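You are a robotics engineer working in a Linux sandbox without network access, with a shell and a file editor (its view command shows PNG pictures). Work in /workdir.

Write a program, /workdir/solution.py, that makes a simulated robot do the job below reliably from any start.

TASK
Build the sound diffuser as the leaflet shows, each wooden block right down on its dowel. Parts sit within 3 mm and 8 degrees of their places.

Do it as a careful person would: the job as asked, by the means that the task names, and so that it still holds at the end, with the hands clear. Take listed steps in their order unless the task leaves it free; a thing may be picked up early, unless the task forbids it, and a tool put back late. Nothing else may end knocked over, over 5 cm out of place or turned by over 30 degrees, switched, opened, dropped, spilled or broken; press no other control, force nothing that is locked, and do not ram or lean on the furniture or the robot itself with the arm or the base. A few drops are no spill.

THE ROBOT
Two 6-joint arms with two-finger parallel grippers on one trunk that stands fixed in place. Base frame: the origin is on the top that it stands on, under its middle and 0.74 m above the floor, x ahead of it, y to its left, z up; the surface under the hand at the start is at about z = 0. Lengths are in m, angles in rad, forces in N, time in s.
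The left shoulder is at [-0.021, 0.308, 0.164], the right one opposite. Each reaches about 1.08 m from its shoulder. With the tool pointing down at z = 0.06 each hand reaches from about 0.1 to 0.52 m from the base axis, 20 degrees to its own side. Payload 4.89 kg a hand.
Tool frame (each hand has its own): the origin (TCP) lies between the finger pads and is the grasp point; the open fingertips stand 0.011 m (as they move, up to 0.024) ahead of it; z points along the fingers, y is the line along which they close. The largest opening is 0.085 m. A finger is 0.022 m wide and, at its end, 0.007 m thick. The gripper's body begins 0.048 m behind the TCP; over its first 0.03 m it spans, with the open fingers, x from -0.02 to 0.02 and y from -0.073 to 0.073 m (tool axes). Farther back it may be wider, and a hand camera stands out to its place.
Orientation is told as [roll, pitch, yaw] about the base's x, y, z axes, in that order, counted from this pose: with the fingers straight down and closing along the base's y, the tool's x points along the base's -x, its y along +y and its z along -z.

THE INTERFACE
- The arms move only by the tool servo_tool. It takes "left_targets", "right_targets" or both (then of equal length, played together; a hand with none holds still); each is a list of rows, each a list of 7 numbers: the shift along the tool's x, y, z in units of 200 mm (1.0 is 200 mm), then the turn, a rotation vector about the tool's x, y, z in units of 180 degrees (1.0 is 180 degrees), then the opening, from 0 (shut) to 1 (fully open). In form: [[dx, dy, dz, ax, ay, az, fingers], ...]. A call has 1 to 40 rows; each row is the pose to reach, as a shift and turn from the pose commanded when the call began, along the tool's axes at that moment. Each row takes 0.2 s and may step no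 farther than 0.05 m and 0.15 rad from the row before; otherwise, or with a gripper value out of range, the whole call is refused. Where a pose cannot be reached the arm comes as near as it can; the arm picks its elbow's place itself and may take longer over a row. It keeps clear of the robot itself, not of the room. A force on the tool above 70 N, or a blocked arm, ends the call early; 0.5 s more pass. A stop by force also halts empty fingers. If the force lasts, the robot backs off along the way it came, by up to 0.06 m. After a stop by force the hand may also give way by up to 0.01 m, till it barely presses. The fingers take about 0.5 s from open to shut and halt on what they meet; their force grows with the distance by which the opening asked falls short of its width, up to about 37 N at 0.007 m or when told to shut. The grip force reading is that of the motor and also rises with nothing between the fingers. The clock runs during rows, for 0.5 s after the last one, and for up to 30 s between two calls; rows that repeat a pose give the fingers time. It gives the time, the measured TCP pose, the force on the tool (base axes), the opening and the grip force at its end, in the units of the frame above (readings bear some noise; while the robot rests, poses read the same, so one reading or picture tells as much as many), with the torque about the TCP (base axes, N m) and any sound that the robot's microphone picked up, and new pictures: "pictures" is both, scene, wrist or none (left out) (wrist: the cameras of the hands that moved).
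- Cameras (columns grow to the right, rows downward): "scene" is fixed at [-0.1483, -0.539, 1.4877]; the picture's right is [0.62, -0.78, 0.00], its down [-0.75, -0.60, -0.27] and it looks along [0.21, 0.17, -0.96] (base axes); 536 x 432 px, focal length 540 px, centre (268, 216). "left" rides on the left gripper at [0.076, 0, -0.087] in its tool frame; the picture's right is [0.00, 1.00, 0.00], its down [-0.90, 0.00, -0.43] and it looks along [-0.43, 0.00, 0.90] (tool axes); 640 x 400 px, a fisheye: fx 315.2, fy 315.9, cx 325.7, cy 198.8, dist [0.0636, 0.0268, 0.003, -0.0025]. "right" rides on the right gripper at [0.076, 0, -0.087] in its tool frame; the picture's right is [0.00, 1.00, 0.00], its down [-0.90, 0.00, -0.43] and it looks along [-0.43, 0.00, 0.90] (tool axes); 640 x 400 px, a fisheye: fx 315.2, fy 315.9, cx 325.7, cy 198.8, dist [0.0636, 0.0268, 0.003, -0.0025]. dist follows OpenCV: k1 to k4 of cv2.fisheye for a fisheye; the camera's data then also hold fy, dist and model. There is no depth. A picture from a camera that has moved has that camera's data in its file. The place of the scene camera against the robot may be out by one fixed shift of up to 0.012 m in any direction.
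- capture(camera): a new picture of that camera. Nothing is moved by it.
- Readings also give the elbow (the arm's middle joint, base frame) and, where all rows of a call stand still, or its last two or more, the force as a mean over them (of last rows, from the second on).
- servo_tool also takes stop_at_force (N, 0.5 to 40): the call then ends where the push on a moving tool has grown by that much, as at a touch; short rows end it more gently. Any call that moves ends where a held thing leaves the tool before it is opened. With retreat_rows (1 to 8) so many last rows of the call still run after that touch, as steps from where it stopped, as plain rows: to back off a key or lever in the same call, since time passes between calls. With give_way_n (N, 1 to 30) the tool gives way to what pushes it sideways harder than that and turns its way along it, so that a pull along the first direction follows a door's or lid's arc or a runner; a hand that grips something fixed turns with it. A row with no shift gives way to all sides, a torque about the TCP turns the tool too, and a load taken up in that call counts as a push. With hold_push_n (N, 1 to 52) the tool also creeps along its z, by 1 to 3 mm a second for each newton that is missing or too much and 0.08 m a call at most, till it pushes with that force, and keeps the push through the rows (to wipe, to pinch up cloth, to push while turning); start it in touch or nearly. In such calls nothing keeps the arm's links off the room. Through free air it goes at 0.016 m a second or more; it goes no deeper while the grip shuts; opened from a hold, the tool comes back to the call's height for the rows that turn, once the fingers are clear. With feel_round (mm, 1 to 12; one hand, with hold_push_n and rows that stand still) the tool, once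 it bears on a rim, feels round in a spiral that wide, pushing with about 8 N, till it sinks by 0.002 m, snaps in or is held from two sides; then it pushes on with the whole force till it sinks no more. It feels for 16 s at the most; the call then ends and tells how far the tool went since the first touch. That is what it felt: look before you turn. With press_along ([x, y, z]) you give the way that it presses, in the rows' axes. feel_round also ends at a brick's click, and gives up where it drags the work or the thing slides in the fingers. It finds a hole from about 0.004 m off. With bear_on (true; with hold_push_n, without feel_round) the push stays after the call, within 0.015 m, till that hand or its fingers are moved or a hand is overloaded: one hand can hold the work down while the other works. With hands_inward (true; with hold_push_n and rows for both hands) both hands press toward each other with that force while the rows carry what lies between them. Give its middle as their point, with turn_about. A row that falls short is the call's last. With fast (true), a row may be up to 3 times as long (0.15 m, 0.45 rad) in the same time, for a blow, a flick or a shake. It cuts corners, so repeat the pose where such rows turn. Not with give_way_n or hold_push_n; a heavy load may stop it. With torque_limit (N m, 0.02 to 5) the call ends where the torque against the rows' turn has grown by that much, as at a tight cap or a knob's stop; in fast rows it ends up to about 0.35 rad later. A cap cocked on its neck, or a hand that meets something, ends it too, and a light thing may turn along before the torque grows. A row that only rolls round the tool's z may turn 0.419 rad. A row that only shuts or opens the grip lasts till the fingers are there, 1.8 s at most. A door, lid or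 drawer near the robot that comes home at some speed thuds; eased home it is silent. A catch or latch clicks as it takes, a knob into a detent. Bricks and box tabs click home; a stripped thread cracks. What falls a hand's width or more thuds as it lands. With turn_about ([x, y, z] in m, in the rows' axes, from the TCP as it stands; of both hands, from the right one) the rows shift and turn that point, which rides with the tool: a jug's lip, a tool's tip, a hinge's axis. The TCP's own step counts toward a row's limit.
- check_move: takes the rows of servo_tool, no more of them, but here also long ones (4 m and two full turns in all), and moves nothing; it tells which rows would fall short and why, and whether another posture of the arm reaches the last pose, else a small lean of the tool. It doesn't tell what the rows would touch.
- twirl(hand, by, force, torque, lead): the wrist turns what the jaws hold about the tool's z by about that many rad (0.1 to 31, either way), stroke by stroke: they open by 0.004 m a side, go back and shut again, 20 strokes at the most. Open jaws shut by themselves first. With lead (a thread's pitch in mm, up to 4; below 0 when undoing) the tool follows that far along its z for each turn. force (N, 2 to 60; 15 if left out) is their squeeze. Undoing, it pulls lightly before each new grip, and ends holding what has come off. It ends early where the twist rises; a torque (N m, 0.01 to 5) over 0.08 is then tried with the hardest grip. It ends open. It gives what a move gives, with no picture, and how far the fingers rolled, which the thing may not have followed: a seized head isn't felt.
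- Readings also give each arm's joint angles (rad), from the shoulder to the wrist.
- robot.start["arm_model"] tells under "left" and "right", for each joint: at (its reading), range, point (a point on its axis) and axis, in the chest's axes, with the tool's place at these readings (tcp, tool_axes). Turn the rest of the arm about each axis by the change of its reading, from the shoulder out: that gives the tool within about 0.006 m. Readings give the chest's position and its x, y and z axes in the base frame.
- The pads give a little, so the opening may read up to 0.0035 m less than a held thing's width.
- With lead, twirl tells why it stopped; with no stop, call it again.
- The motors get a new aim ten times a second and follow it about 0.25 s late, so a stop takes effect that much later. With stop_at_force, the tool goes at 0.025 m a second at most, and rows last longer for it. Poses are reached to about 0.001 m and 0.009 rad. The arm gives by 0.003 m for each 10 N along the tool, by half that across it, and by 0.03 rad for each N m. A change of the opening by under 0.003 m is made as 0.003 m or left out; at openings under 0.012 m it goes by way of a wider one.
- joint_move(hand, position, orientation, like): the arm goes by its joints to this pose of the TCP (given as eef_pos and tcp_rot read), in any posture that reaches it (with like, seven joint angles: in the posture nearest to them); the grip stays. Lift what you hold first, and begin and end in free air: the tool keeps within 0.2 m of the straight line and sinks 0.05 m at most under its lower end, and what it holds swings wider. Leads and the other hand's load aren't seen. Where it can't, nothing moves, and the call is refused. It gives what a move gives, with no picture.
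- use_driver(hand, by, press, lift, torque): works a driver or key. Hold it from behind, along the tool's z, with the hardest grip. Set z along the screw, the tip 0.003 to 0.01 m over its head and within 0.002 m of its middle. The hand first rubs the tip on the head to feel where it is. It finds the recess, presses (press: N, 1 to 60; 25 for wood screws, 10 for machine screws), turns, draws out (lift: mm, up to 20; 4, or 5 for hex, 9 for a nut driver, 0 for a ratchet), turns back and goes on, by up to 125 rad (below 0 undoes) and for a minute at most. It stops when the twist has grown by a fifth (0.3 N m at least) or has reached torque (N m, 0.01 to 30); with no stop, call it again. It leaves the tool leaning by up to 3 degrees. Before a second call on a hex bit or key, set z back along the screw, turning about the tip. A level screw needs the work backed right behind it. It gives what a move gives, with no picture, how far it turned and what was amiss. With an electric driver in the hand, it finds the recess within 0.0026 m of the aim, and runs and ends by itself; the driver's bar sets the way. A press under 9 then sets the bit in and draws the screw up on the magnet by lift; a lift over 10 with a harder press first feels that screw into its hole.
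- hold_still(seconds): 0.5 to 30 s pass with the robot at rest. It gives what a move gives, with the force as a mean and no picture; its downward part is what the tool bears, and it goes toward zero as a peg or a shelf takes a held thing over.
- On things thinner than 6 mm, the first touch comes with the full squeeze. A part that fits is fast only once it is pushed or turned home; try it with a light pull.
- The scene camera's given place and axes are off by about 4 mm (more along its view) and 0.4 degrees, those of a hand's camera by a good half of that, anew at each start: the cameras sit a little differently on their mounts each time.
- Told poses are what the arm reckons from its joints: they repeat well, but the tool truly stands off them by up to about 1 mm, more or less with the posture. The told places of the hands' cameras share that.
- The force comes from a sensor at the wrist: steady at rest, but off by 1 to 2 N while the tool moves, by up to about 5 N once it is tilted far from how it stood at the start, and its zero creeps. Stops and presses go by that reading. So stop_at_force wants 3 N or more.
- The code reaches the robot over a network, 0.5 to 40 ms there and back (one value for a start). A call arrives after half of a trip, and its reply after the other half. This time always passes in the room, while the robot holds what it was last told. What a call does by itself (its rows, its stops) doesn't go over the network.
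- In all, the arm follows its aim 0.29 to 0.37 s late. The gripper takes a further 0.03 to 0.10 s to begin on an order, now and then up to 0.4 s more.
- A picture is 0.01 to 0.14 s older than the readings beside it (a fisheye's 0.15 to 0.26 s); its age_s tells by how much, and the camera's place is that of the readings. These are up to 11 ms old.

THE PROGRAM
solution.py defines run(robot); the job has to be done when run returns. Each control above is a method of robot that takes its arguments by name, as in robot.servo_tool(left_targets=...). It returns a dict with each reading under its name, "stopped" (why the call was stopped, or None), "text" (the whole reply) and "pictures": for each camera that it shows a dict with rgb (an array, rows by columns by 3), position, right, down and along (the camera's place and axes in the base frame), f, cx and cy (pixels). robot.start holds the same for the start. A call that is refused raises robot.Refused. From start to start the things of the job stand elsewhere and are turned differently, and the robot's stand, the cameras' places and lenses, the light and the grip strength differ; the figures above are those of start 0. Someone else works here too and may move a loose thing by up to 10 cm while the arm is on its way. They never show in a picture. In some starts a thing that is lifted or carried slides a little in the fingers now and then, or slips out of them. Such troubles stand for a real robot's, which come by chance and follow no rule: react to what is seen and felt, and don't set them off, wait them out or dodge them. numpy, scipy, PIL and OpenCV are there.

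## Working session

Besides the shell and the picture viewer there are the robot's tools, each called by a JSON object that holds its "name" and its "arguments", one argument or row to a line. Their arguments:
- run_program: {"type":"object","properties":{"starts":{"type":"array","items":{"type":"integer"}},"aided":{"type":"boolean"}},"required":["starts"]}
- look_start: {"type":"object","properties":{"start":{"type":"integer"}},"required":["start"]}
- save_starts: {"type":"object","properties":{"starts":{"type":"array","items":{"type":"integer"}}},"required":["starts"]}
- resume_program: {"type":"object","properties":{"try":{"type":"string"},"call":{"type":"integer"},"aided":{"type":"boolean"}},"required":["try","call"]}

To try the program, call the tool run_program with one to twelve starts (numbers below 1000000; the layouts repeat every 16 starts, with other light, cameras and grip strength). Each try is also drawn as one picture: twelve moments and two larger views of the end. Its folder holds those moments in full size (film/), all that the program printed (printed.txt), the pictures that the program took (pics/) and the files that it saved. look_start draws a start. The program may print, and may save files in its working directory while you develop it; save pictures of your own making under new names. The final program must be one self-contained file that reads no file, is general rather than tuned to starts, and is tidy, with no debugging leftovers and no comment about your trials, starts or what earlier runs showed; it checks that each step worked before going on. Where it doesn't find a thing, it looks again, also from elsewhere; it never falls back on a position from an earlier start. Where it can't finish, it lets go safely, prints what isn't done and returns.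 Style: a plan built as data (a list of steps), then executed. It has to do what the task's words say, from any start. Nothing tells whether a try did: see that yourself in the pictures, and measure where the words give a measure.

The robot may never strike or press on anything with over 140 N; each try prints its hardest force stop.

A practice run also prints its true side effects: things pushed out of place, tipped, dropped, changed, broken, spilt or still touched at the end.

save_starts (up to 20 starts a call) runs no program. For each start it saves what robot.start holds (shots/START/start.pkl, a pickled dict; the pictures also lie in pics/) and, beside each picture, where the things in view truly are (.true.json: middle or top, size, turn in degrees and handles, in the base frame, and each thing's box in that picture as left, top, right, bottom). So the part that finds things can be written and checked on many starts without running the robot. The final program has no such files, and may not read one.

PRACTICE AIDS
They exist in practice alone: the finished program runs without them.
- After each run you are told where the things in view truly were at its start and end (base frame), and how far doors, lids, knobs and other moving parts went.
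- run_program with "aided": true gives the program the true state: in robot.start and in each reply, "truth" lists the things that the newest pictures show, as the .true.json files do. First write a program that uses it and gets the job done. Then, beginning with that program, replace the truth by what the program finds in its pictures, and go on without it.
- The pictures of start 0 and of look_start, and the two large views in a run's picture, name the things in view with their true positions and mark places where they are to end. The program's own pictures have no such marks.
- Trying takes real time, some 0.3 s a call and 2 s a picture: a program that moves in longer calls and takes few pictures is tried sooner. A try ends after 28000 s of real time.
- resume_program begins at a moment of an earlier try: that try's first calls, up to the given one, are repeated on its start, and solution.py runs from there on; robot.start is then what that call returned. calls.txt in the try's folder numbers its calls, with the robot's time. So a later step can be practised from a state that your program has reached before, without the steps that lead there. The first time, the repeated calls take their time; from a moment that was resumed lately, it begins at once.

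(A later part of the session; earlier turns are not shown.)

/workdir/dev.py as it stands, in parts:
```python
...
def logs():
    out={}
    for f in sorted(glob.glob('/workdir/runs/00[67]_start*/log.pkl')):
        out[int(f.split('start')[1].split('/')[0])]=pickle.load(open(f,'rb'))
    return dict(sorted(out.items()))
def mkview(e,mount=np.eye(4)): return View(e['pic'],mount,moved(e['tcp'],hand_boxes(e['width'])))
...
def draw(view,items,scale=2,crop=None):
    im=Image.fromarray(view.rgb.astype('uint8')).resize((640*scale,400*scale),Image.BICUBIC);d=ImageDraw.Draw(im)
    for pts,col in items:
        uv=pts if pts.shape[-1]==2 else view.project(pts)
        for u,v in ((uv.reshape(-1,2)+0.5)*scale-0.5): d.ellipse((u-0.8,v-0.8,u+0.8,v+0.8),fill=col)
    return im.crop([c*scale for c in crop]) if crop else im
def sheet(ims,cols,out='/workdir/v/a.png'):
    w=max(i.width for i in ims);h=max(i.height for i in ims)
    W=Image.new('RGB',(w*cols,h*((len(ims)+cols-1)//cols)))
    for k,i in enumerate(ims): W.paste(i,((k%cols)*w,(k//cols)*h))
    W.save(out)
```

View /workdir/v/a.png

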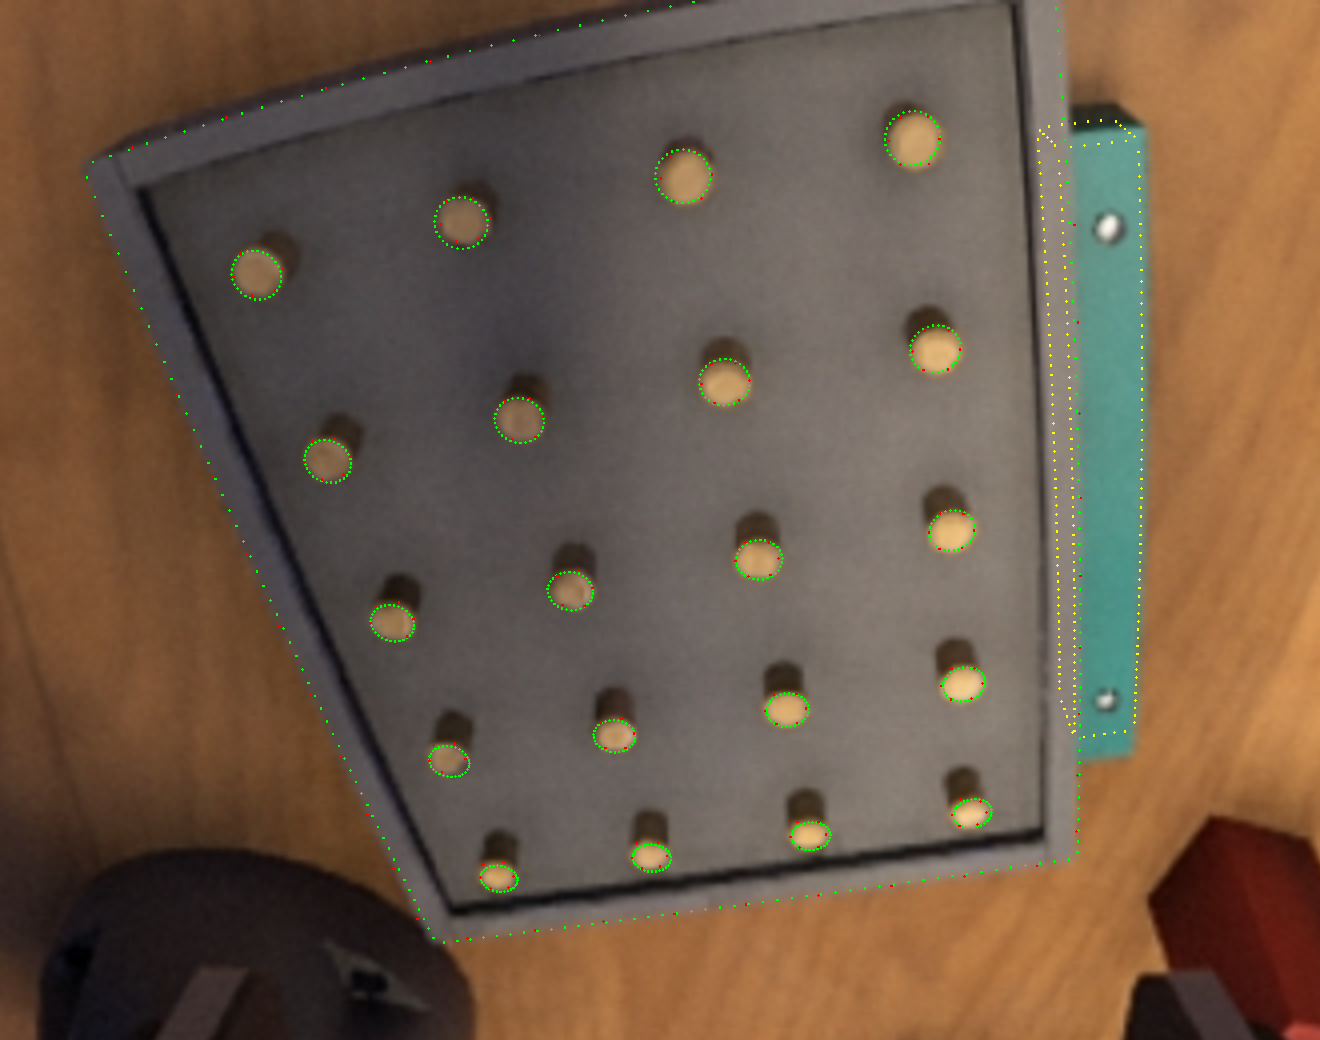

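```bash
cd /workdir && ls -la . src runs && cat src/10_geo.py
```

```text
.:
total 96
drwxr-xr-x  8 agent agent  4096 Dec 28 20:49 .
drwxr-xr-x 22 root  root   4096 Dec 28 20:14 ..
-rwxr-xr-x  1 agent agent   123 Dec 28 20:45 build.sh
-rw-r--r--  1 agent agent  1772 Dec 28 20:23 cam.py
-rw-r--r--  1 agent agent  1567 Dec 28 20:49 dev.py
-rw-r--r--  1 agent agent  1307 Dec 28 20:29 m1.py
-rw-r--r--  1 agent agent  1316 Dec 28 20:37 m2.py
-rw-r--r--  1 agent agent   601 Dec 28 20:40 m3.py
-rw-r--r--  1 agent agent  2938 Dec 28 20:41 m4.py
-rw-r--r--  1 agent agent   609 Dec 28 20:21 mont.py
-rw-r--r--  1 agent agent  3085 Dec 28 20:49 mounts.pkl
drwxr-xr-x  2 agent agent  4096 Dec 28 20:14 pics
drwxr-xr-x 12 agent agent  4096 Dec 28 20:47 runs
drwxr-xr-x 18 agent agent  4096 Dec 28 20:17 shots
-rw-r--r--  1 agent agent 17206 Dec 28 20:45 solution.py
drwxr-xr-x  2 agent agent  4096 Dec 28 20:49 src
drwxr-xr-x  3 agent agent  4096 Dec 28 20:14 start0
-rw-r--r--  1 agent agent  1278 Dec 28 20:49 t1.py
drwxr-xr-x  2 agent agent  4096 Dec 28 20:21 v

runs:
total 48
drwxr-xr-x 12 agent agent 4096 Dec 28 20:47 .
drwxr-xr-x  8 agent agent 4096 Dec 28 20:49 ..
drwxr-xr-x  3 agent agent 4096 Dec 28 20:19 002_start14
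drwxr-xr-x  4 agent agent 4096 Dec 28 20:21 003_start0
drwxr-xr-x  4 agent agent 4096 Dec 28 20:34 004_start0
drwxr-xr-x  4 agent agent 4096 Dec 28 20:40 005_start0
drwxr-xr-x  4 agent agent 4096 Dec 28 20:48 006_start1
drwxr-xr-x  4 agent agent 4096 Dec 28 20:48 006_start10
drwxr-xr-x  4 agent agent 4096 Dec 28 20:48 006_start12
drwxr-xr-x  4 agent agent 4096 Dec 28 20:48 006_start14
drwxr-xr-x  4 agent agent 4096 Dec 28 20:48 006_start3
drwxr-xr-x  4 agent agent 4096 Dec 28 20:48 006_start5

src:
total 56
drwxr-xr-x 2 agent agent 4096 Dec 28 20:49 .
drwxr-xr-x 8 agent agent 4096 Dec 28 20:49 ..
-rw-r--r-- 1 agent agent 5135 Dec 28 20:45 10_geo.py
-rw-r--r-- 1 agent agent 9613 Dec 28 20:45 20_arm.py
-rw-r--r-- 1 agent agent 7082 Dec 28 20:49 30_see.py
-rw-r--r-- 1 agent agent 2466 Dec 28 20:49 35_board.py
-rw-r--r-- 1 agent agent 3473 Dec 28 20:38 arm0.py
-rw-r--r-- 1 agent agent 1624 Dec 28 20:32 e1.py
-rw-r--r-- 1 agent agent 2248 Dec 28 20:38 e2.py
-rw-r--r-- 1 agent agent 2458 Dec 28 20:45 e3.py
"""Build the sound diffuser: twenty wooden blocks, each on its dowel, as the leaflet shows.

The hands' cameras find the board, read the leaflet's view from above and find the blocks.
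The plan is a list of steps, wood by wood in the leaflet's order; each step is seen to have
worked before the next begins. Poses are 4 x 4 matrices in the base frame.
"""
from collections import namedtuple
from dataclasses import dataclass
from itertools import product

import cv2
import numpy as np
from scipy import ndimage
from scipy.optimize import least_squares, linear_sum_assignment
from scipy.spatial.transform import Rotation

# ------------------------------------------------------------------ the kit

SIDE = 0.040
HEIGHT = {"maple": 0.030, "cherry": 0.055, "padauk": 0.080, "walnut": 0.105}  # in the leaflet's order

# The board's frame: under the middle of the dowels, with the tab toward -y.
PITCH = 0.042
CELLS = list(product(range(5), range(4)))  # (column, row); row 0 lies at the tab
FLOOR = 0.018
DOWEL_TOP = 0.032
DOWEL_RADIUS = 0.005
RIM = np.array([0.1135, 0.0925, 0.024])  # half length, half width, top
TAB = np.array([0.075, 0.1085, 0.018])  # half length, outer edge, top


class Trouble(Exception):
    """Something did not go as planned."""


# ------------------------------------------------------------------ geometry

UP = np.array([0.0, 0.0, 1.0])
FINGERS_DOWN = np.diag([-1.0, 1.0, -1.0, 1.0])
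Box = namedtuple("Box", "pose half")


def pose(shift=(0, 0, 0), turn=(0, 0, 0)):
    result = np.eye(4)
    result[:3, :3] = Rotation.from_rotvec(turn).as_matrix()
    result[:3, 3] = shift
    return result


def on_table(x, y, yaw, z=0.0):
    return pose((x, y, z), (0, 0, yaw))


def raised(frame, by):
    return pose((0, 0, by)) @ frame


def tool_pose(position, yaw, tilt=0.0):
    """Fingers down, then leant by tilt toward the camera's side."""
    return pose(position, (0, 0, yaw)) @ FINGERS_DOWN @ pose(turn=(0, tilt, 0))


def into(frame, points):
    """Points of the base frame, in that frame."""
    return (points - frame[:3, 3]) @ frame[:3, :3]


def out_of(frame, points):
    """Points of that frame, in the base frame."""
    return points @ frame[:3, :3].T + frame[:3, 3]


def difference(start, end):
    """The shift and the turn from one pose to another, in the first one's axes."""
    step = np.linalg.inv(start) @ end
    return step[:3, 3], Rotation.from_matrix(step[:3, :3]).as_rotvec()


def yaw_of(frame):
    return np.arctan2(frame[1, 0], frame[0, 0])


def length(vectors):
    return np.linalg.norm(vectors, axis=-1)


def unit(vectors):
    return vectors / np.maximum(length(vectors), 1e-9)[..., None]


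def apart(a, b):
    """The level distance between two poses."""
    return length(a[:2, 3] - b[:2, 3])


def box(frame, low, high):
    low, high = np.array(low), np.array(high)
    return Box(frame @ pose((low + high) / 2), abs(high - low) / 2)


def moved(frame, boxes):
    return [Box(frame @ b.pose, b.half) for b in boxes]


def stacked(boxes):
    return np.array([b.pose for b in boxes]), np.array([b.half for b in boxes])


def box_gaps(poses, halves, others):
    """The gap (up to 0.05 m) from each box to the nearest of the others, by separating axes."""
    gaps = np.full(len(poses), 0.05)
    other_poses, other_halves = stacked(others)
    near = point_gaps(poses[:, :3, 3], others) < length(halves)[:, None] + 0.05
    i, j = np.nonzero(near)
    a, b = poses[i, :3, :3].transpose(0, 2, 1), other_poses[j, :3, :3].transpose(0, 2, 1)
    axes = np.concatenate([a, b, unit(np.cross(a[:, :, None], b[:, None]).reshape(-1, 9, 3))], axis=1)
    span = abs(np.einsum("nak,nk->na", axes, poses[i, :3, 3] - other_poses[j, :3, 3]))
    for sides, half in ((a, halves[i]), (b, other_halves[j])):
        span -= np.einsum("nas,ns->na", abs(axes @ sides.transpose(0, 2, 1)), half)
    np.minimum.at(gaps, i, np.where(length(axes) > 0.5, span, -1).max(axis=1))
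    return gaps


def point_gaps(points, boxes):
    """The distance from each point to each box."""
    poses, halves = stacked(boxes)
    local = (points - poses[:, None, :3, 3]) @ poses[:, :3, :3]
    return length(np.maximum(abs(local) - halves[:, None], 0)).T


def rod_gaps(points, rods):
    """The distance from each point to the nearest rod, given as (start, end, radius)."""
    gaps = []
    for start, end, radius in rods:
        axis, offset = (end - start)[..., None, :], points - start[..., None, :]
        along = np.clip((offset * axis).sum(-1) / (axis * axis).sum(-1), 0, 1)
        gaps.append(length(offset - along[..., None] * axis) - radius)
    return np.min(gaps, axis=0)


def hidden(eye, points, boxes):
    """Tell for each point whether a box stands between it and the eye."""
    poses, halves = stacked(boxes)
    start = (eye - poses[:, None, :3, 3]) @ poses[:, :3, :3]
    way = (points.reshape(-1, 3) - eye) @ poses[:, :3, :3] + 1e-12
    a, b = (-halves[:, None] - start) / way, (halves[:, None] - start) / way
    enter, leave = np.minimum(a, b).max(-1), np.maximum(a, b).min(-1)
    return ((enter < leave) & (enter > 0) & (enter < 1)).any(0).reshape(points.shape[:-1])
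```

```bash
cd /workdir && cat src/20_arm.py
```

```text
# ------------------------------------------------------------------ the arms

UPPER_ARM, FOREARM, ARM_OFFSET, WRIST, HAND = 0.425, 0.392, 0.134, 0.100, 0.242
FULL_OPENING = 0.085
TRUNK = [(np.array([0.0, 0, 0.11]), np.array([-0.17, 0, 0.8]), 0.04),
         (np.array([-0.07, 0, 0.11]), np.array([0.06, 0, 0.11]), 0.03),
         (np.array([0.0, 0, 0.0]), np.array([0.0, 0, 0.06]), 0.05)]


def fingertip(opening):
    """How far ahead of the TCP the fingertips stand; they swing forward as they close."""
    return np.sqrt(0.0575 ** 2 - (opening / 2 - 0.0057) ** 2) - 0.033


def hand_boxes(opening):
    """The gripper and its camera, in the tool's frame."""
    tool, inner, tip = np.eye(4), opening / 2, fingertip(opening)
    boxes = [box(tool, (-0.04, -0.04, -0.14), (0.04, 0.04, -0.06)),
             box(tool, (0.04, -0.022, -0.125), (0.103, 0.022, -0.078)),
             box(tool, (-0.065, -0.02, -0.13), (-0.04, 0.02, -0.08))]
    for s in (-1, 1):
        boxes += [box(tool, (-0.011, s * inner, tip - 0.038), (0.011, s * (inner + 0.008), tip)),
                  box(tool, (-0.014, s * inner, tip - 0.04), (0.014, s * (inner + 0.018), tip - 0.024)),
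                  box(tool, (-0.02, s * (inner - 0.004), tip - 0.062), (0.02, s * (inner + 0.031), tip - 0.04)),
                  box(tool, (-0.02, 0, -0.1), (0.02, s * 0.071, -0.048))]
    return boxes


class Arm:
    """One arm: its kinematics, its latest readings and the pose that it was last told to take.

    Joint angles are the six that move. The left arm is the mirror image of the right one.
    """

    def __init__(self, robot, side):
        self.robot, self.side = robot, side
        model = robot.start["arm_model"][side]
        self.base = np.add(model["point"][0], robot.start["chest position"])
        self.ranges = np.delete(model["range"], 2, axis=0)
        self.mirror = np.array([1.0, -1.0 if side == "left" else 1.0, 1.0])
        self.mount = np.eye(4)  # the camera's true pose against the told one
        self.calibrated = False
        self.note(robot.start)
        self.aim, self.opening = self.tcp, FULL_OPENING

    def note(self, reply):
        self.reply = reply
        turn = Rotation.from_euler("xyz", reply[self.side + "_tcp_rot"]).as_rotvec()
        self.tcp = pose(reply[self.side + "_eef_pos"], turn) @ FINGERS_DOWN
        self.width = reply[self.side + "_grip_width"]
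        self.force = np.array(reply.get(self.side + "_mean force", reply[self.side + "_contact_force"]))

    # kinematics, for many poses at once

    def joints_for(self, tcps):
        """The joint angles for each tool pose; not a number where there are none."""
        tcps = np.asarray(tcps)
        x, z = tcps[..., :3, 0] * self.mirror, tcps[..., :3, 2] * self.mirror
        wrist = (tcps[..., :3, 3] - self.base) * self.mirror - HAND * z
        with np.errstate(invalid="ignore"):
            pan = np.arctan2(wrist[..., 1], wrist[..., 0]) - np.arcsin(ARM_OFFSET / length(wrist[..., :2]))
            ahead = np.stack([np.cos(pan), np.sin(pan), 0 * pan], axis=-1)
            aside = np.cross(UP, ahead)
            link = unit(np.cross(z, aside))
            r, h = ((wrist - WRIST * link) * ahead).sum(-1), (wrist - WRIST * link)[..., 2]
            elbow = np.arccos((r * r + h * h - UPPER_ARM ** 2 - FOREARM ** 2) / (2 * UPPER_ARM * FOREARM))
            lift = np.arctan2(r, h) - np.arctan2(FOREARM * np.sin(elbow), UPPER_ARM + FOREARM * np.cos(elbow))
            bend = lift + elbow - np.arctan2(-link[..., 2], (link * ahead).sum(-1))
            roll = np.arctan2((x * np.cross(link, z)).sum(-1), -(x * link).sum(-1))
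            return np.stack([pan, lift, elbow, bend, np.arccos((z * aside).sum(-1)), roll], axis=-1)

    def posture(self, joints):
        """The tool poses and the links (as rods, from the base out) at these joint angles."""
        pan, lift, elbow, bend, swivel, roll = np.moveaxis(joints, -1, 0)[..., None]
        ahead = np.concatenate([np.cos(pan), np.sin(pan), 0 * pan], axis=-1)
        aside = np.cross(UP, ahead)
        link = np.cos(lift + elbow - bend) * ahead - np.sin(lift + elbow - bend) * UP
        z = np.cross(aside, link) * np.sin(swivel) + aside * np.cos(swivel)
        x = np.cross(link, z) * np.sin(roll) - link * np.cos(roll)
        knee = UPPER_ARM * (np.cos(lift) * UP + np.sin(lift) * ahead)
        cuff = knee + FOREARM * (np.cos(lift + elbow) * UP + np.sin(lift + elbow) * ahead)
        wrist = cuff + ARM_OFFSET * aside + WRIST * link
        rods = [(0 * aside - 0.12 * UP, 0 * aside + 0.02 * UP, 0.06),
                (0.04 * aside, 0.158 * aside, 0.06),
                (0.138 * aside, 0.138 * aside + knee, 0.05),
                (knee + 0.027 * aside, knee + 0.147 * aside, 0.055),
                (knee + 0.007 * aside, cuff + 0.007 * aside, 0.038),
                (cuff - 0.013 * aside, cuff + 0.127 * aside, 0.04),
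                (wrist - 0.11 * link, wrist + 0.01 * link, 0.04),
                (wrist - 0.02 * z, wrist + 0.15 * z, 0.04)]
        x, z = x * self.mirror, z * self.mirror
        tcps = np.zeros(joints.shape[:-1] + (4, 4))
        tcps[..., :3, :] = np.stack([x, np.cross(z, x), z, wrist * self.mirror + self.base + HAND * z], axis=-1)
        tcps[..., 3, 3] = 1
        return tcps, [(a * self.mirror + self.base, b * self.mirror + self.base, r) for a, b, r in rods]

    def links(self):
        return self.posture(self.joints_for(self.aim))[1]

    def body_gaps(self, joints, other_links):
        """For each posture, the room left before the arm meets the robot or a joint's end."""
        tcps, rods = self.posture(joints)
        hand = [((0, -0.05, -0.05), (0, 0.05, -0.05), 0.02), ((0.03, 0, -0.1), (0.08, 0, -0.095), 0.022),
                ((0, -0.03, 0.01), (0, 0.03, 0.01), 0.011)]
        hand = [((tcps @ (*a, 1))[:, :3], (tcps @ (*b, 1))[:, :3], r) for a, b, r in hand]
        gaps = [np.minimum(joints - self.ranges[:, 0], self.ranges[:, 1] - joints).min(-1) - 0.05,
                joints[:, 2] - 0.3,
                length(rods[-1][0][:, :2] - self.base[:2]) - ARM_OFFSET - 0.02]
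        for index, (start, end, radius) in enumerate(rods[2:] + hand):
            points = np.linspace(start, end, 9, axis=1)
            gaps.append(rod_gaps(points, TRUNK).min(-1) - radius)
            if other_links:
                gaps.append(rod_gaps(points, other_links).min(-1) - radius - 0.055)
            if index >= 3:
                gaps.append(rod_gaps(points, rods[:3]).min(-1) - radius - 0.043)
        return np.nan_to_num(np.min(gaps, axis=0), nan=-1.0)

    def room_gaps(self, joints, carried, obstacles):
        """For each posture, the gap between the obstacles and the links or the boxes on the tool."""
        tcps, rods = self.posture(joints)
        poses, halves = stacked(carried)
        gaps = box_gaps((tcps[:, None] @ poses).reshape(-1, 4, 4), np.tile(halves, (len(tcps), 1)), obstacles)
        gaps = gaps.reshape(len(tcps), -1).min(-1)
        for start, end, radius in rods[1:]:
            points = np.linspace(start, end, 7, axis=1).reshape(-1, 3)
            gaps = np.minimum(gaps, point_gaps(points, obstacles).reshape(len(tcps), -1).min(-1) - radius)
        return gaps

    # motion

    def rows(self, tcps, opening):
        steps = [difference(self.aim, tcp) for tcp in tcps]
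        return [[*(shift / 0.2), *(turn / np.pi), opening / FULL_OPENING] for shift, turn in steps]

    def reaches(self, tcps):
        """Ask the robot whether the tool can go through these poses."""
        reply = self.robot.check_move(**{self.side + "_targets": self.rows(tcps, self.opening)})
        return "fall short" not in reply["text"]

    def follow(self, tcps, opening=None, **options):
        """Go through the poses, one a row. Return why the robot stopped early, if it did."""
        self.opening = self.opening if opening is None else opening
        while tcps:
            rows, count = self.rows(tcps[:40], self.opening), 40
            count = next((n for n, row in enumerate(rows) if length(row[3:6]) > 0.8), count)
            path, tcps = [self.aim] + tcps[:count], tcps[count:]
            self.note(self.robot.servo_tool(**{self.side + "_targets": rows[:count]}, **options))
            if self.reply["stopped"]:
                way = [between for a, b in zip(path, path[1:]) for between in straight(a, b, 0.0003, 0.003)]
                self.aim = min(way, key=lambda tcp: length(np.concatenate(difference(tcp, self.tcp)) * [5, 5, 5, 1, 1, 1]))
                return self.reply["stopped"]
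            self.aim = path[-1]
        return None

    def go(self, tcp, step=0.04, opening=None, **options):
        return self.follow(straight(self.aim, tcp, step, 0.13), opening, **options)

    def grip(self, opening):
        self.follow([self.aim], opening)


def straight(start, end, step, turn_step):
    shift, turn = difference(start, end)
    count = int(max(length(shift) / step, length(turn) / turn_step)) + 1
    return [start @ pose(shift * k / count, turn * k / count) for k in range(1, count + 1)]


def swing(arm, start, end):
    """The postures, one a row, of an eased straight move of the joints."""
    for count in range(1, 120):
        t = np.linspace(0, 1, count + 1)
        joints = start + (end - start) * (t - 0.4 * np.sin(2 * np.pi * t) / (2 * np.pi))[:, None]
        tcps = arm.posture(joints)[0]
        turns = Rotation.from_matrix(tcps[:-1, :3, :3].transpose(0, 2, 1) @ tcps[1:, :3, :3]).magnitude()
        if length(np.diff(tcps[:, :3, 3], axis=0)).max() < 0.048 and turns.max() < 0.145:
            break
    return joints[1:]
```

```bash
cd /workdir && cat src/30_see.py src/35_board.py dev.py t1.py src/e3.py
```

```text
# ------------------------------------------------------------------ pictures

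Fit = namedtuple("Fit", "pose support points pixels normals")


class View:
    """A picture from a hand's fisheye camera, with the boxes of the robot that block its sight."""

    def __init__(self, picture, mount, blinds):
        axes = np.column_stack([picture["right"], picture["down"], picture["along"]])
        self.told = pose(picture["position"], Rotation.from_matrix(axes).as_rotvec())
        self.pose = self.told @ mount
        self.focal = np.array([picture["f"], picture["fy"]])
        self.centre = np.array([picture["cx"], picture["cy"]])
        self.lens = np.append(picture["dist"][::-1], 1)
        self.rgb = np.asarray(picture["rgb"], np.float32)
        self.blinds = blinds

    @property
    def eye(self):
        return self.pose[:3, 3]

    def project(self, points):
        local = into(self.pose, points)
        angle = np.arctan2(length(local[..., :2]), local[..., 2])
        return unit(local[..., :2]) * (angle * np.polyval(self.lens, angle ** 2))[..., None] * self.focal + self.centre

    def on_level(self, pixels, z):
        """Where the rays through these pixels meet a level plane."""
        plane = (pixels - self.centre) / self.focal
        angle = length(plane)
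        for _ in range(10):
            angle = length(plane) / np.polyval(self.lens, angle ** 2)
        rays = np.append(unit(plane) * np.sin(angle)[..., None], np.cos(angle)[..., None], axis=-1) @ self.pose[:3, :3].T
        return self.eye + rays * (z - self.eye[2]) / np.minimum(rays[..., 2:], -0.05)

    def frames(self, points):
        pixels = self.project(points)
        ahead = into(self.pose, points)[..., 2] > 0
        return ahead & ((pixels > 3) & (pixels < np.array(self.rgb.shape[1::-1]) - 4)).all(-1)

    def sees(self, points, boxes=()):
        return self.frames(points) & ~hidden(self.eye, points, [*self.blinds, *boxes])

    def sample(self, pixels):
        grid = pixels.reshape(len(pixels), -1, 2).astype(np.float32)
        colours = cv2.remap(self.rgb, grid, None, cv2.INTER_LINEAR, borderMode=cv2.BORDER_REPLICATE)
        return colours.reshape(pixels.shape[:-1] + (3,))

    def colours(self, points):
        return self.sample(self.project(points))


def contrast(a, b):
    """How unlike two colours are, for their brightness; a change of hue counts more than one of shade."""
    weights = np.array([[1 / 3, 1, 0], [1 / 3, -1, 1], [1 / 3, 0, -1]], np.float32)
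    return length((a - b) @ weights) / ((a + b).mean(-1) / 2 + 25)


def edge_pieces(start, end, piece=0.012):
    """A straight edge, short of its corners, as pieces of five points each."""
    size = length(end - start)
    count = max(int(round((size - 0.005) / piece)), 1)
    margin = 0.0025 / size
    return (start + (end - start) * np.linspace(margin, 1 - margin, 5 * count)[:, None]).reshape(count, 5, 3)


def box_outline(solid, eye, piece=0.012):
    """The edges of those faces of a box that are turned well toward the eye."""
    toward = unit(into(solid.pose, eye) - np.concatenate([np.diag(solid.half), -np.diag(solid.half)]))
    shown = {(axis, sign): sign * toward[axis + 3 * (sign < 0), axis] > 0.13 for axis in range(3) for sign in (1, -1)}
    edges = []
    for axis, first, second in product(range(3), (1, -1), (1, -1)):
        if shown[(axis + 1) % 3, first] or shown[(axis + 2) % 3, second]:
            ends = [np.roll([end, first, second], axis) * solid.half for end in (-1, 1)]
            edges.append(out_of(solid.pose, edge_pieces(*ends, piece)))
    return np.concatenate(edges)


def shrunk(boxes):
    return [Box(b.pose, b.half - 0.0004) for b in boxes]


def fit_outline(view, frame, edges, solids, others, reach):
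    """Move a thing's pose till its edges lie on edges of the picture.

    The edges and the thing's own solids are given in its frame. The reach tells how far it may
    shift and turn along its own axes. The support is the share of its visible edges that were found.
    """
    reach = np.array(reach, float)
    free = np.nonzero(reach)[0]
    for coarse in (True, False, False):
        points = edges[view.sees(out_of(frame, edges), shrunk(moved(frame, solids)) + others).all(-1)]
        if len(points) < 6:
            return Fit(frame, 0.0, points[:0, 2], np.zeros((0, 2)), np.zeros((0, 2)))
        pixels = view.project(out_of(frame, points))
        normals = unit(np.gradient(pixels, axis=1))[..., ::-1] * [1, -1]
        nudged = [view.project(out_of(frame @ pose(*np.split(step, 2)), points[:, 2])) for step in 1e-3 * np.diag(reach)[free]]
        slopes = 1e3 * ((nudged - pixels[:, 2]) * normals[:, 2]).sum(-1).T  # pixels per whole reach
        span = min(abs(slopes).sum(-1).max() + 3, 45) if coarse else 3.5
        offsets = np.arange(-round(span) - 1, round(span) + 1.1, 0.5)
        profiles = view.sample(pixels[:, :, None] + offsets[:, None] * normals[:, :, None]).mean(1)
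        strength, offsets = contrast(profiles[:, 4:], profiles[:, :-4]), offsets[2:-2]
        if coarse:
            change = best_alignment(strength, offsets, slopes)
        else:
            found, weights = nearest_edges(strength, offsets)
            change = np.zeros(len(free))
            for _ in range(8):
                trust = weights / (1 + ((slopes @ change - found) / 0.6) ** 2)
                change = np.linalg.solve(slopes.T * trust @ slopes + 0.2 * np.eye(len(free)), slopes.T * trust @ found)
        step = np.zeros(6)
        step[free] = change * reach[free]
        frame = frame @ pose(*np.split(step, 2))
    good = (weights > 0) & (abs(slopes @ change - found) < 1.2)
    marks = pixels[:, 2] + found[:, None] * normals[:, 2]
    return Fit(frame, good.mean(), points[good, 2], marks[good], normals[good, 2])


def best_alignment(strength, offsets, slopes):
    """Try all changes of pose on a grid; return the one that lays most pieces on edges."""
    peaks = strength / (strength + 0.08) * (strength >= ndimage.maximum_filter1d(strength, 3, axis=1))
    votes = ndimage.gaussian_filter1d(peaks, 2.0, axis=1)
    counts = np.minimum(np.percentile(abs(slopes), 90, axis=0).astype(int), 16)
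    grid = np.stack(np.meshgrid(*[np.arange(-n, n + 1) / max(n, 1) for n in counts]), axis=-1).reshape(-1, len(counts))
    index = np.clip(np.rint((grid @ slopes.T - offsets[0]) * 2).astype(int), 0, len(offsets) - 1)
    scores = votes[np.arange(len(votes)), index].sum(-1)
    return grid[np.argmax(scores * (1 - 0.04 * (grid ** 2).sum(-1)))]


def nearest_edges(strength, offsets):
    """For each piece, the offset of the edge that is most likely its own, and a weight for it."""
    before, here, after = strength[:, :-2], strength[:, 1:-1], strength[:, 2:]
    worth = here / (here + 0.08) * ((here > before) & (here >= after) & (here > 0.035))
    at = np.arange(len(here)), np.argmax(worth * np.exp(-offsets[1:-1] ** 2 / 6), axis=1)
    fine = 0.25 * (after[at] - before[at]) / np.maximum(2 * here[at] - before[at] - after[at], 1e-6)
    return offsets[1:-1][at[1]] + np.clip(fine, -0.25, 0.25), worth[at]


# ------------------------------------------------------------------ the board


def cell_pose(cell, z):
    return pose(((cell[0] - 2) * PITCH, (cell[1] - 1.5) * PITCH, z))


def block_half(wood):
    return np.array([SIDE, SIDE, HEIGHT[wood]]) / 2


def seat(cell, wood):
    """The middle of a block that is right down on its dowel, in the board's frame."""
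    return cell_pose(cell, FLOOR + HEIGHT[wood] / 2)


def board_solids(built):
    """The tray, the tab and the blocks that are in place, in the board's frame."""
    return [box(np.eye(4), RIM * [-1, -1, 0], RIM),
            box(np.eye(4), (-TAB[0], -TAB[1], 0), (TAB[0], -RIM[1], TAB[2]))] \
        + [Box(seat(cell, wood), block_half(wood)) for cell, wood in built.items()]


def board_outline(built, eye):
    """The rim's outer edge, the free dowels' tops and the upper edges of the blocks in place."""
    corners = RIM * np.array([[1, 1, 1], [-1, 1, 1], [-1, -1, 1], [1, -1, 1]])
    edges = [edge_pieces(a, b, 0.02) for a, b in zip(corners, np.roll(corners, 1, axis=0))]
    angles = np.linspace(0, 2 * np.pi, 30, endpoint=False).reshape(6, 5)
    ring = DOWEL_RADIUS * np.stack([np.cos(angles), np.sin(angles), 0 * angles], axis=-1)
    for cell in CELLS:
        if cell in built:
            pieces = box_outline(Box(seat(cell, built[cell]), block_half(built[cell])), eye)
            edges.append(pieces[pieces[:, 0, 2] > FLOOR + HEIGHT[built[cell]] - 0.02])
        else:
            edges.append(out_of(cell_pose(cell, DOWEL_TOP - 0.001), ring))
    return np.concatenate(edges)


def fit_board(view, board, built, others, reach):
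    return fit_outline(view, board, board_outline(built, into(board, view.eye)), board_solids(built), others, reach)


def calibrate(views, fits):
    """From several fits of the board, find how the camera truly sits on its mount, and the board's pose."""
    def misses(values):
        board = fits[0].pose @ on_table(*values[6:])
        result = [values[:6] * [1, 1, 1, 0.3, 0.3, 0.3] / 0.01]
        for view, fit in zip(views, fits):
            view.pose = view.told @ pose(values[:3], values[3:6])
            result.append(((view.project(out_of(board, fit.points)) - fit.pixels) * fit.normals).sum(-1))
        return np.concatenate(result)

    values = least_squares(misses, np.zeros(9), x_scale=1e-3, loss="soft_l1", f_scale=0.5).x
    return pose(values[:3], values[3:6]), fits[0].pose @ on_table(*values[6:]), np.median(abs(misses(values)))


import glob,pickle,sys,time
for f in sorted(glob.glob('/workdir/src/[0-9]*.py')): exec(compile(open(f).read(),f,'exec'))
from PIL import Image, ImageDraw
np.set_printoptions(precision=4,suppress=True,linewidth=170)
def logs():
    out={}
    for f in sorted(glob.glob('/workdir/runs/00[67]_start*/log.pkl')):
        out[int(f.split('start')[1].split('/')[0])]=pickle.load(open(f,'rb'))
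    return dict(sorted(out.items()))
def mkview(e,mount=np.eye(4)): return View(e['pic'],mount,moved(e['tcp'],hand_boxes(e['width'])))
def truth(log):
    T={}
    for e in log:
        for t in e['truth']: T[t['name'],tuple(t['centre'])]=t
    b=[t for t in T.values() if t['name']=='dowel board'][0]
    board=on_table(*b['centre'][:2],np.radians(b['yaw']))@pose((0,0.008,0))
    return board,[(t['name'].split()[0],on_table(*t['centre'][:2],np.radians(t['yaw']),HEIGHT[t['name'].split()[0]]/2)) for t in T.values() if t is not b]
def draw(view,items,scale=2,crop=None):
    im=Image.fromarray(view.rgb.astype('uint8')).resize((640*scale,400*scale),Image.BICUBIC);d=ImageDraw.Draw(im)
    for pts,col in items:
        uv=pts if pts.shape[-1]==2 else view.project(pts)
        for u,v in ((uv.reshape(-1,2)+0.5)*scale-0.5): d.ellipse((u-0.8,v-0.8,u+0.8,v+0.8),fill=col)
    return im.crop([c*scale for c in crop]) if crop else im
def sheet(ims,cols,out='/workdir/v/a.png'):
    w=max(i.width for i in ims);h=max(i.height for i in ims)
    W=Image.new('RGB',(w*cols,h*((len(ims)+cols-1)//cols)))
    for k,i in enumerate(ims): W.paste(i,((k%cols)*w,(k//cols)*h))
    W.save(out)
exec(open('dev.py').read())
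mounts={}
for s,log in logs().items():
    board,blocks=truth(log)
    others=[Box(p,block_half(w)) for w,p in blocks]
    for side in('right','left'):
        E=[e for e in log if e['tag']=='cal' and e['side']==side]
        if not E: continue
        V=[mkview(e) for e in E];t=time.time()
        F=[fit_board(v,board,{},others,(0.005,0.005,0.004,0,0,0.02)) for v in V]
        F[0]=F[0]._replace(pose=board)
        m,b,res=calibrate(V,F)
        F2=[fit_board(v,b,{},others,(0.002,0.002,0,0,0,0.01)) for v in V]
        m,b,res=calibrate(V,F2)
        mounts[s,side]=(m,b)
        F3=[fit_board(v,b,{},others,(0.002,0.002,0.001,0,0,0.01)) for v in V]
        print(s,side,len(blocks),[round(f.support,2) for f in F3],(np.concatenate(difference(np.eye(4),m))*1000).round(1),(np.concatenate(difference(board,b))*1000).round(1)[[0,1,5]],round(res,2),'per view',[(np.concatenate(difference(b,f.pose))*1000).round(1)[[0,1,2,5]].tolist() for f in F3],round(time.time()-t,1))
        if s==12 and side=='right':
            draw(V[2],[(out_of(b,board_outline({},into(b,V[2].eye))),'lime'),(F3[2].pixels,'red'),(box_outline(moved(b,board_solids({}))[1],V[2].eye),'yellow')],4,(150,0,480,260)).save('v/a.png')
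pickle.dump(mounts,open('mounts.pkl','wb'))
import pickle
def run(robot):
    arms={s:Arm(robot,s) for s in('left','right')}
    other=lambda a:arms['left' if a.side=='right' else 'right']
    b=[t for t in robot.start['truth'] if t['name']=='dowel board'][0]
    bx,by=b['centre'][:2]
    log=[]
    def travel(a,T):
        q0,q1=a.joints_for(a.aim),a.joints_for(T)
        for via in [None,1]:
            if via: 
                m=(q0+q1)/2;m[1:5]=[0,1.5,1.5,1.57];Q=np.concatenate([swing(a,q0,m),swing(a,m,q1)])
            else: Q=swing(a,q0,q1)
            if a.body_gaps(Q,other(a).links()).min()>0: break
        else: print('no path');return False
        st=a.follow(list(a.posture(Q)[0]))
        if st or length(a.tcp[:3,3]-T[:3,3])>0.003: print('BAD',st,a.tcp[:3,3],T[:3,3])
        return True
    def park(a):
        travel(a,a.posture(np.array([-2.2,0,1.4,1.4,np.pi/2,-1.0]))[0])
    def look(a,tag,pt,z,yaws,tilt=0):
        for yaw in yaws:
            T=tool_pose((pt[0],pt[1],z),yaw,tilt)
            cam=out_of(T,np.array([0.076,0,-0.087]));d=T[:3,:3]@np.array([-0.21,0,0.98]);hit=cam-d*cam[2]/d[2]
            T[:2,3]+=np.array(pt)-hit[:2]
            q=a.joints_for(T)
            if T[0,3]>0.42 and z<0.3: continue
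            if np.isfinite(q).all() and a.body_gaps(q[None],other(a).links())[0]>0 and travel(a,T):
                r=robot.capture(camera=a.side);log.append(dict(tag=tag,side=a.side,tcp=a.tcp,width=a.width,pic=r['pictures'][a.side],truth=r['truth']));return True
        print('cannot look',tag,pt);return False
    L,R=arms['left'],arms['right']
    for a in (L,R): a.go(raised(a.aim,0.42-a.aim[2,3]))
    park(L)
    look(R,'first',(0.28,-0.25),0.45,[0])
    look(R,'cal',(bx,by),0.2,[0,-0.4,0.4,0.8])
    look(R,'cal',(bx,by),0.2,[1.5,1.2,1.8],0.3) 
    look(R,'cal',(bx,by),0.2,[-1.5,-1.2,-1.8],-0.3)
    look(R,'cal',(bx,by),0.3,[3.14,2.6,-2.6],0.5)
    look(R,'leaf',(bx+0.14,by-0.08),0.36,[0])
    todo=[]
    for dy in(-0.45,-0.2,0.2,0.45):
        for x in (0.16,0.4):
            if by+dy>0.05: todo.append((x,by+dy));continue
            look(R,'blocks',(x,by+dy),0.34,[0,0.7,-0.7,1.5,-1.5])
    if todo:
        park(R)
        for pt in todo: look(L,'blocks',pt,0.34,[0,0.7,-0.7,1.5,-1.5])
        look(L,'cal',(bx,by),0.2,[0,-0.4,0.4,0.8])
        look(L,'cal',(bx,by),0.2,[1.5,1.2,1.8],0.3) 
        look(L,'cal',(bx,by),0.2,[-1.5,-1.2,-1.8],-0.3)
        look(L,'cal',(bx,by),0.3,[3.14,2.6,-2.6],0.5)
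    pickle.dump(log,open('log.pkl','wb'))
```

```bash
cd /workdir && cat > t2.py <<'E'
exec(open('dev.py').read())
L=logs()
ims=[]
for s in (12,5):
    log=L[s]
    for e in [e for e in log if e['tag']=='cal'][:4]:
        ims.append(draw(mkview(e),[],1))
sheet(ims,2)
print({s:[(e['tag'],e['side']) for e in l] for s,l in L.items()})
print(L[12][1]['pic'].keys(), {k:v for k,v in L[12][1]['pic'].items() if k!='rgb'})
print([t for t in L[12][1]['truth'] if 'board' in t['name']])
E
python3 t2.py
```

```text
{1: [('first', 'right'), ('cal', 'right'), ('cal', 'right'), ('cal', 'right'), ('cal', 'right'), ('leaf', 'right'), ('blocks', 'right'), ('blocks', 'right'), ('blocks', 'right'), ('blocks', 'right'), ('blocks', 'left'), ('blocks', 'left'), ('blocks', 'left'), ('cal', 'left'), ('cal', 'left'), ('cal', 'left'), ('cal', 'left')], 3: [('first', 'right'), ('cal', 'right'), ('cal', 'right'), ('cal', 'right'), ('cal', 'right'), ('leaf', 'right'), ('blocks', 'right'), ('blocks', 'right'), ('blocks', 'right'), ('blocks', 'right'), ('blocks', 'right'), ('blocks', 'right'), ('blocks', 'right'), ('blocks', 'right')], 5: [('first', 'right'), ('cal', 'right'), ('cal', 'right'), ('cal', 'right'), ('leaf', 'right'), ('blocks', 'right'), ('blocks', 'right'), ('blocks', 'right'), ('blocks', 'right'), ('blocks', 'right'), ('blocks', 'right'), ('blocks', 'right'), ('blocks', 'right')], 10: [('first', 'right'), ('cal', 'right'), ('cal', 'right'), ('cal', 'right'), ('cal', 'right'), ('leaf', 'right'), ('blocks', 'right'), ('blocks', 'right'), ('blocks', 'right'), ('blocks', 'right'), ('blocks', 'right'), ('blocks', 'right'), ('blocks', 'right'), ('blocks', 'right')], 12: [('first', 'right'), ('cal', 'right'), ('cal', 'right'), ('cal', 'right'), ('cal', 'right'), ('leaf', 'right'), ('blocks',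 'right'), ('blocks', 'right'), ('blocks', 'right'), ('blocks', 'right'), ('blocks', 'right'), ('blocks', 'left'), ('blocks', 'left'), ('cal', 'left'), ('cal', 'left'), ('cal', 'left'), ('cal', 'left')], 14: [('first', 'right'), ('cal', 'right'), ('cal', 'right'), ('cal', 'right'), ('cal', 'right'), ('leaf', 'right'), ('blocks', 'right'), ('blocks', 'right'), ('blocks', 'right'), ('blocks', 'left'), ('blocks', 'left'), ('blocks', 'left'), ('cal', 'left'), ('cal', 'left'), ('cal', 'left'), ('cal', 'left')]}
dict_keys(['position', 'right', 'down', 'along', 'f', 'cx', 'cy', 'fy', 'dist', 'model', 'age_s', 'rgb']) {'position': array([ 0.1334, -0.2182,  0.2861]), 'right': array([0.0037, 1.    , 0.0022]), 'down': array([ 0.902 , -0.0043,  0.4316]), 'along': array([ 0.4316,  0.0003, -0.902 ]), 'f': 315.2, 'cx': 325.7, 'cy': 198.8, 'fy': 315.9, 'dist': array([ 0.0636,  0.0268,  0.003 , -0.0025]), 'model': 'fisheye', 'age_s': 0.222}
[{'name': 'dowel board', 'centre': [0.195, -0.218, 0.016], 'size': [0.227, 0.201, 0.032], 'yaw': 105.0, 'tilt': 0, 'foot_top_z': [0.0, 0.032]}]
```

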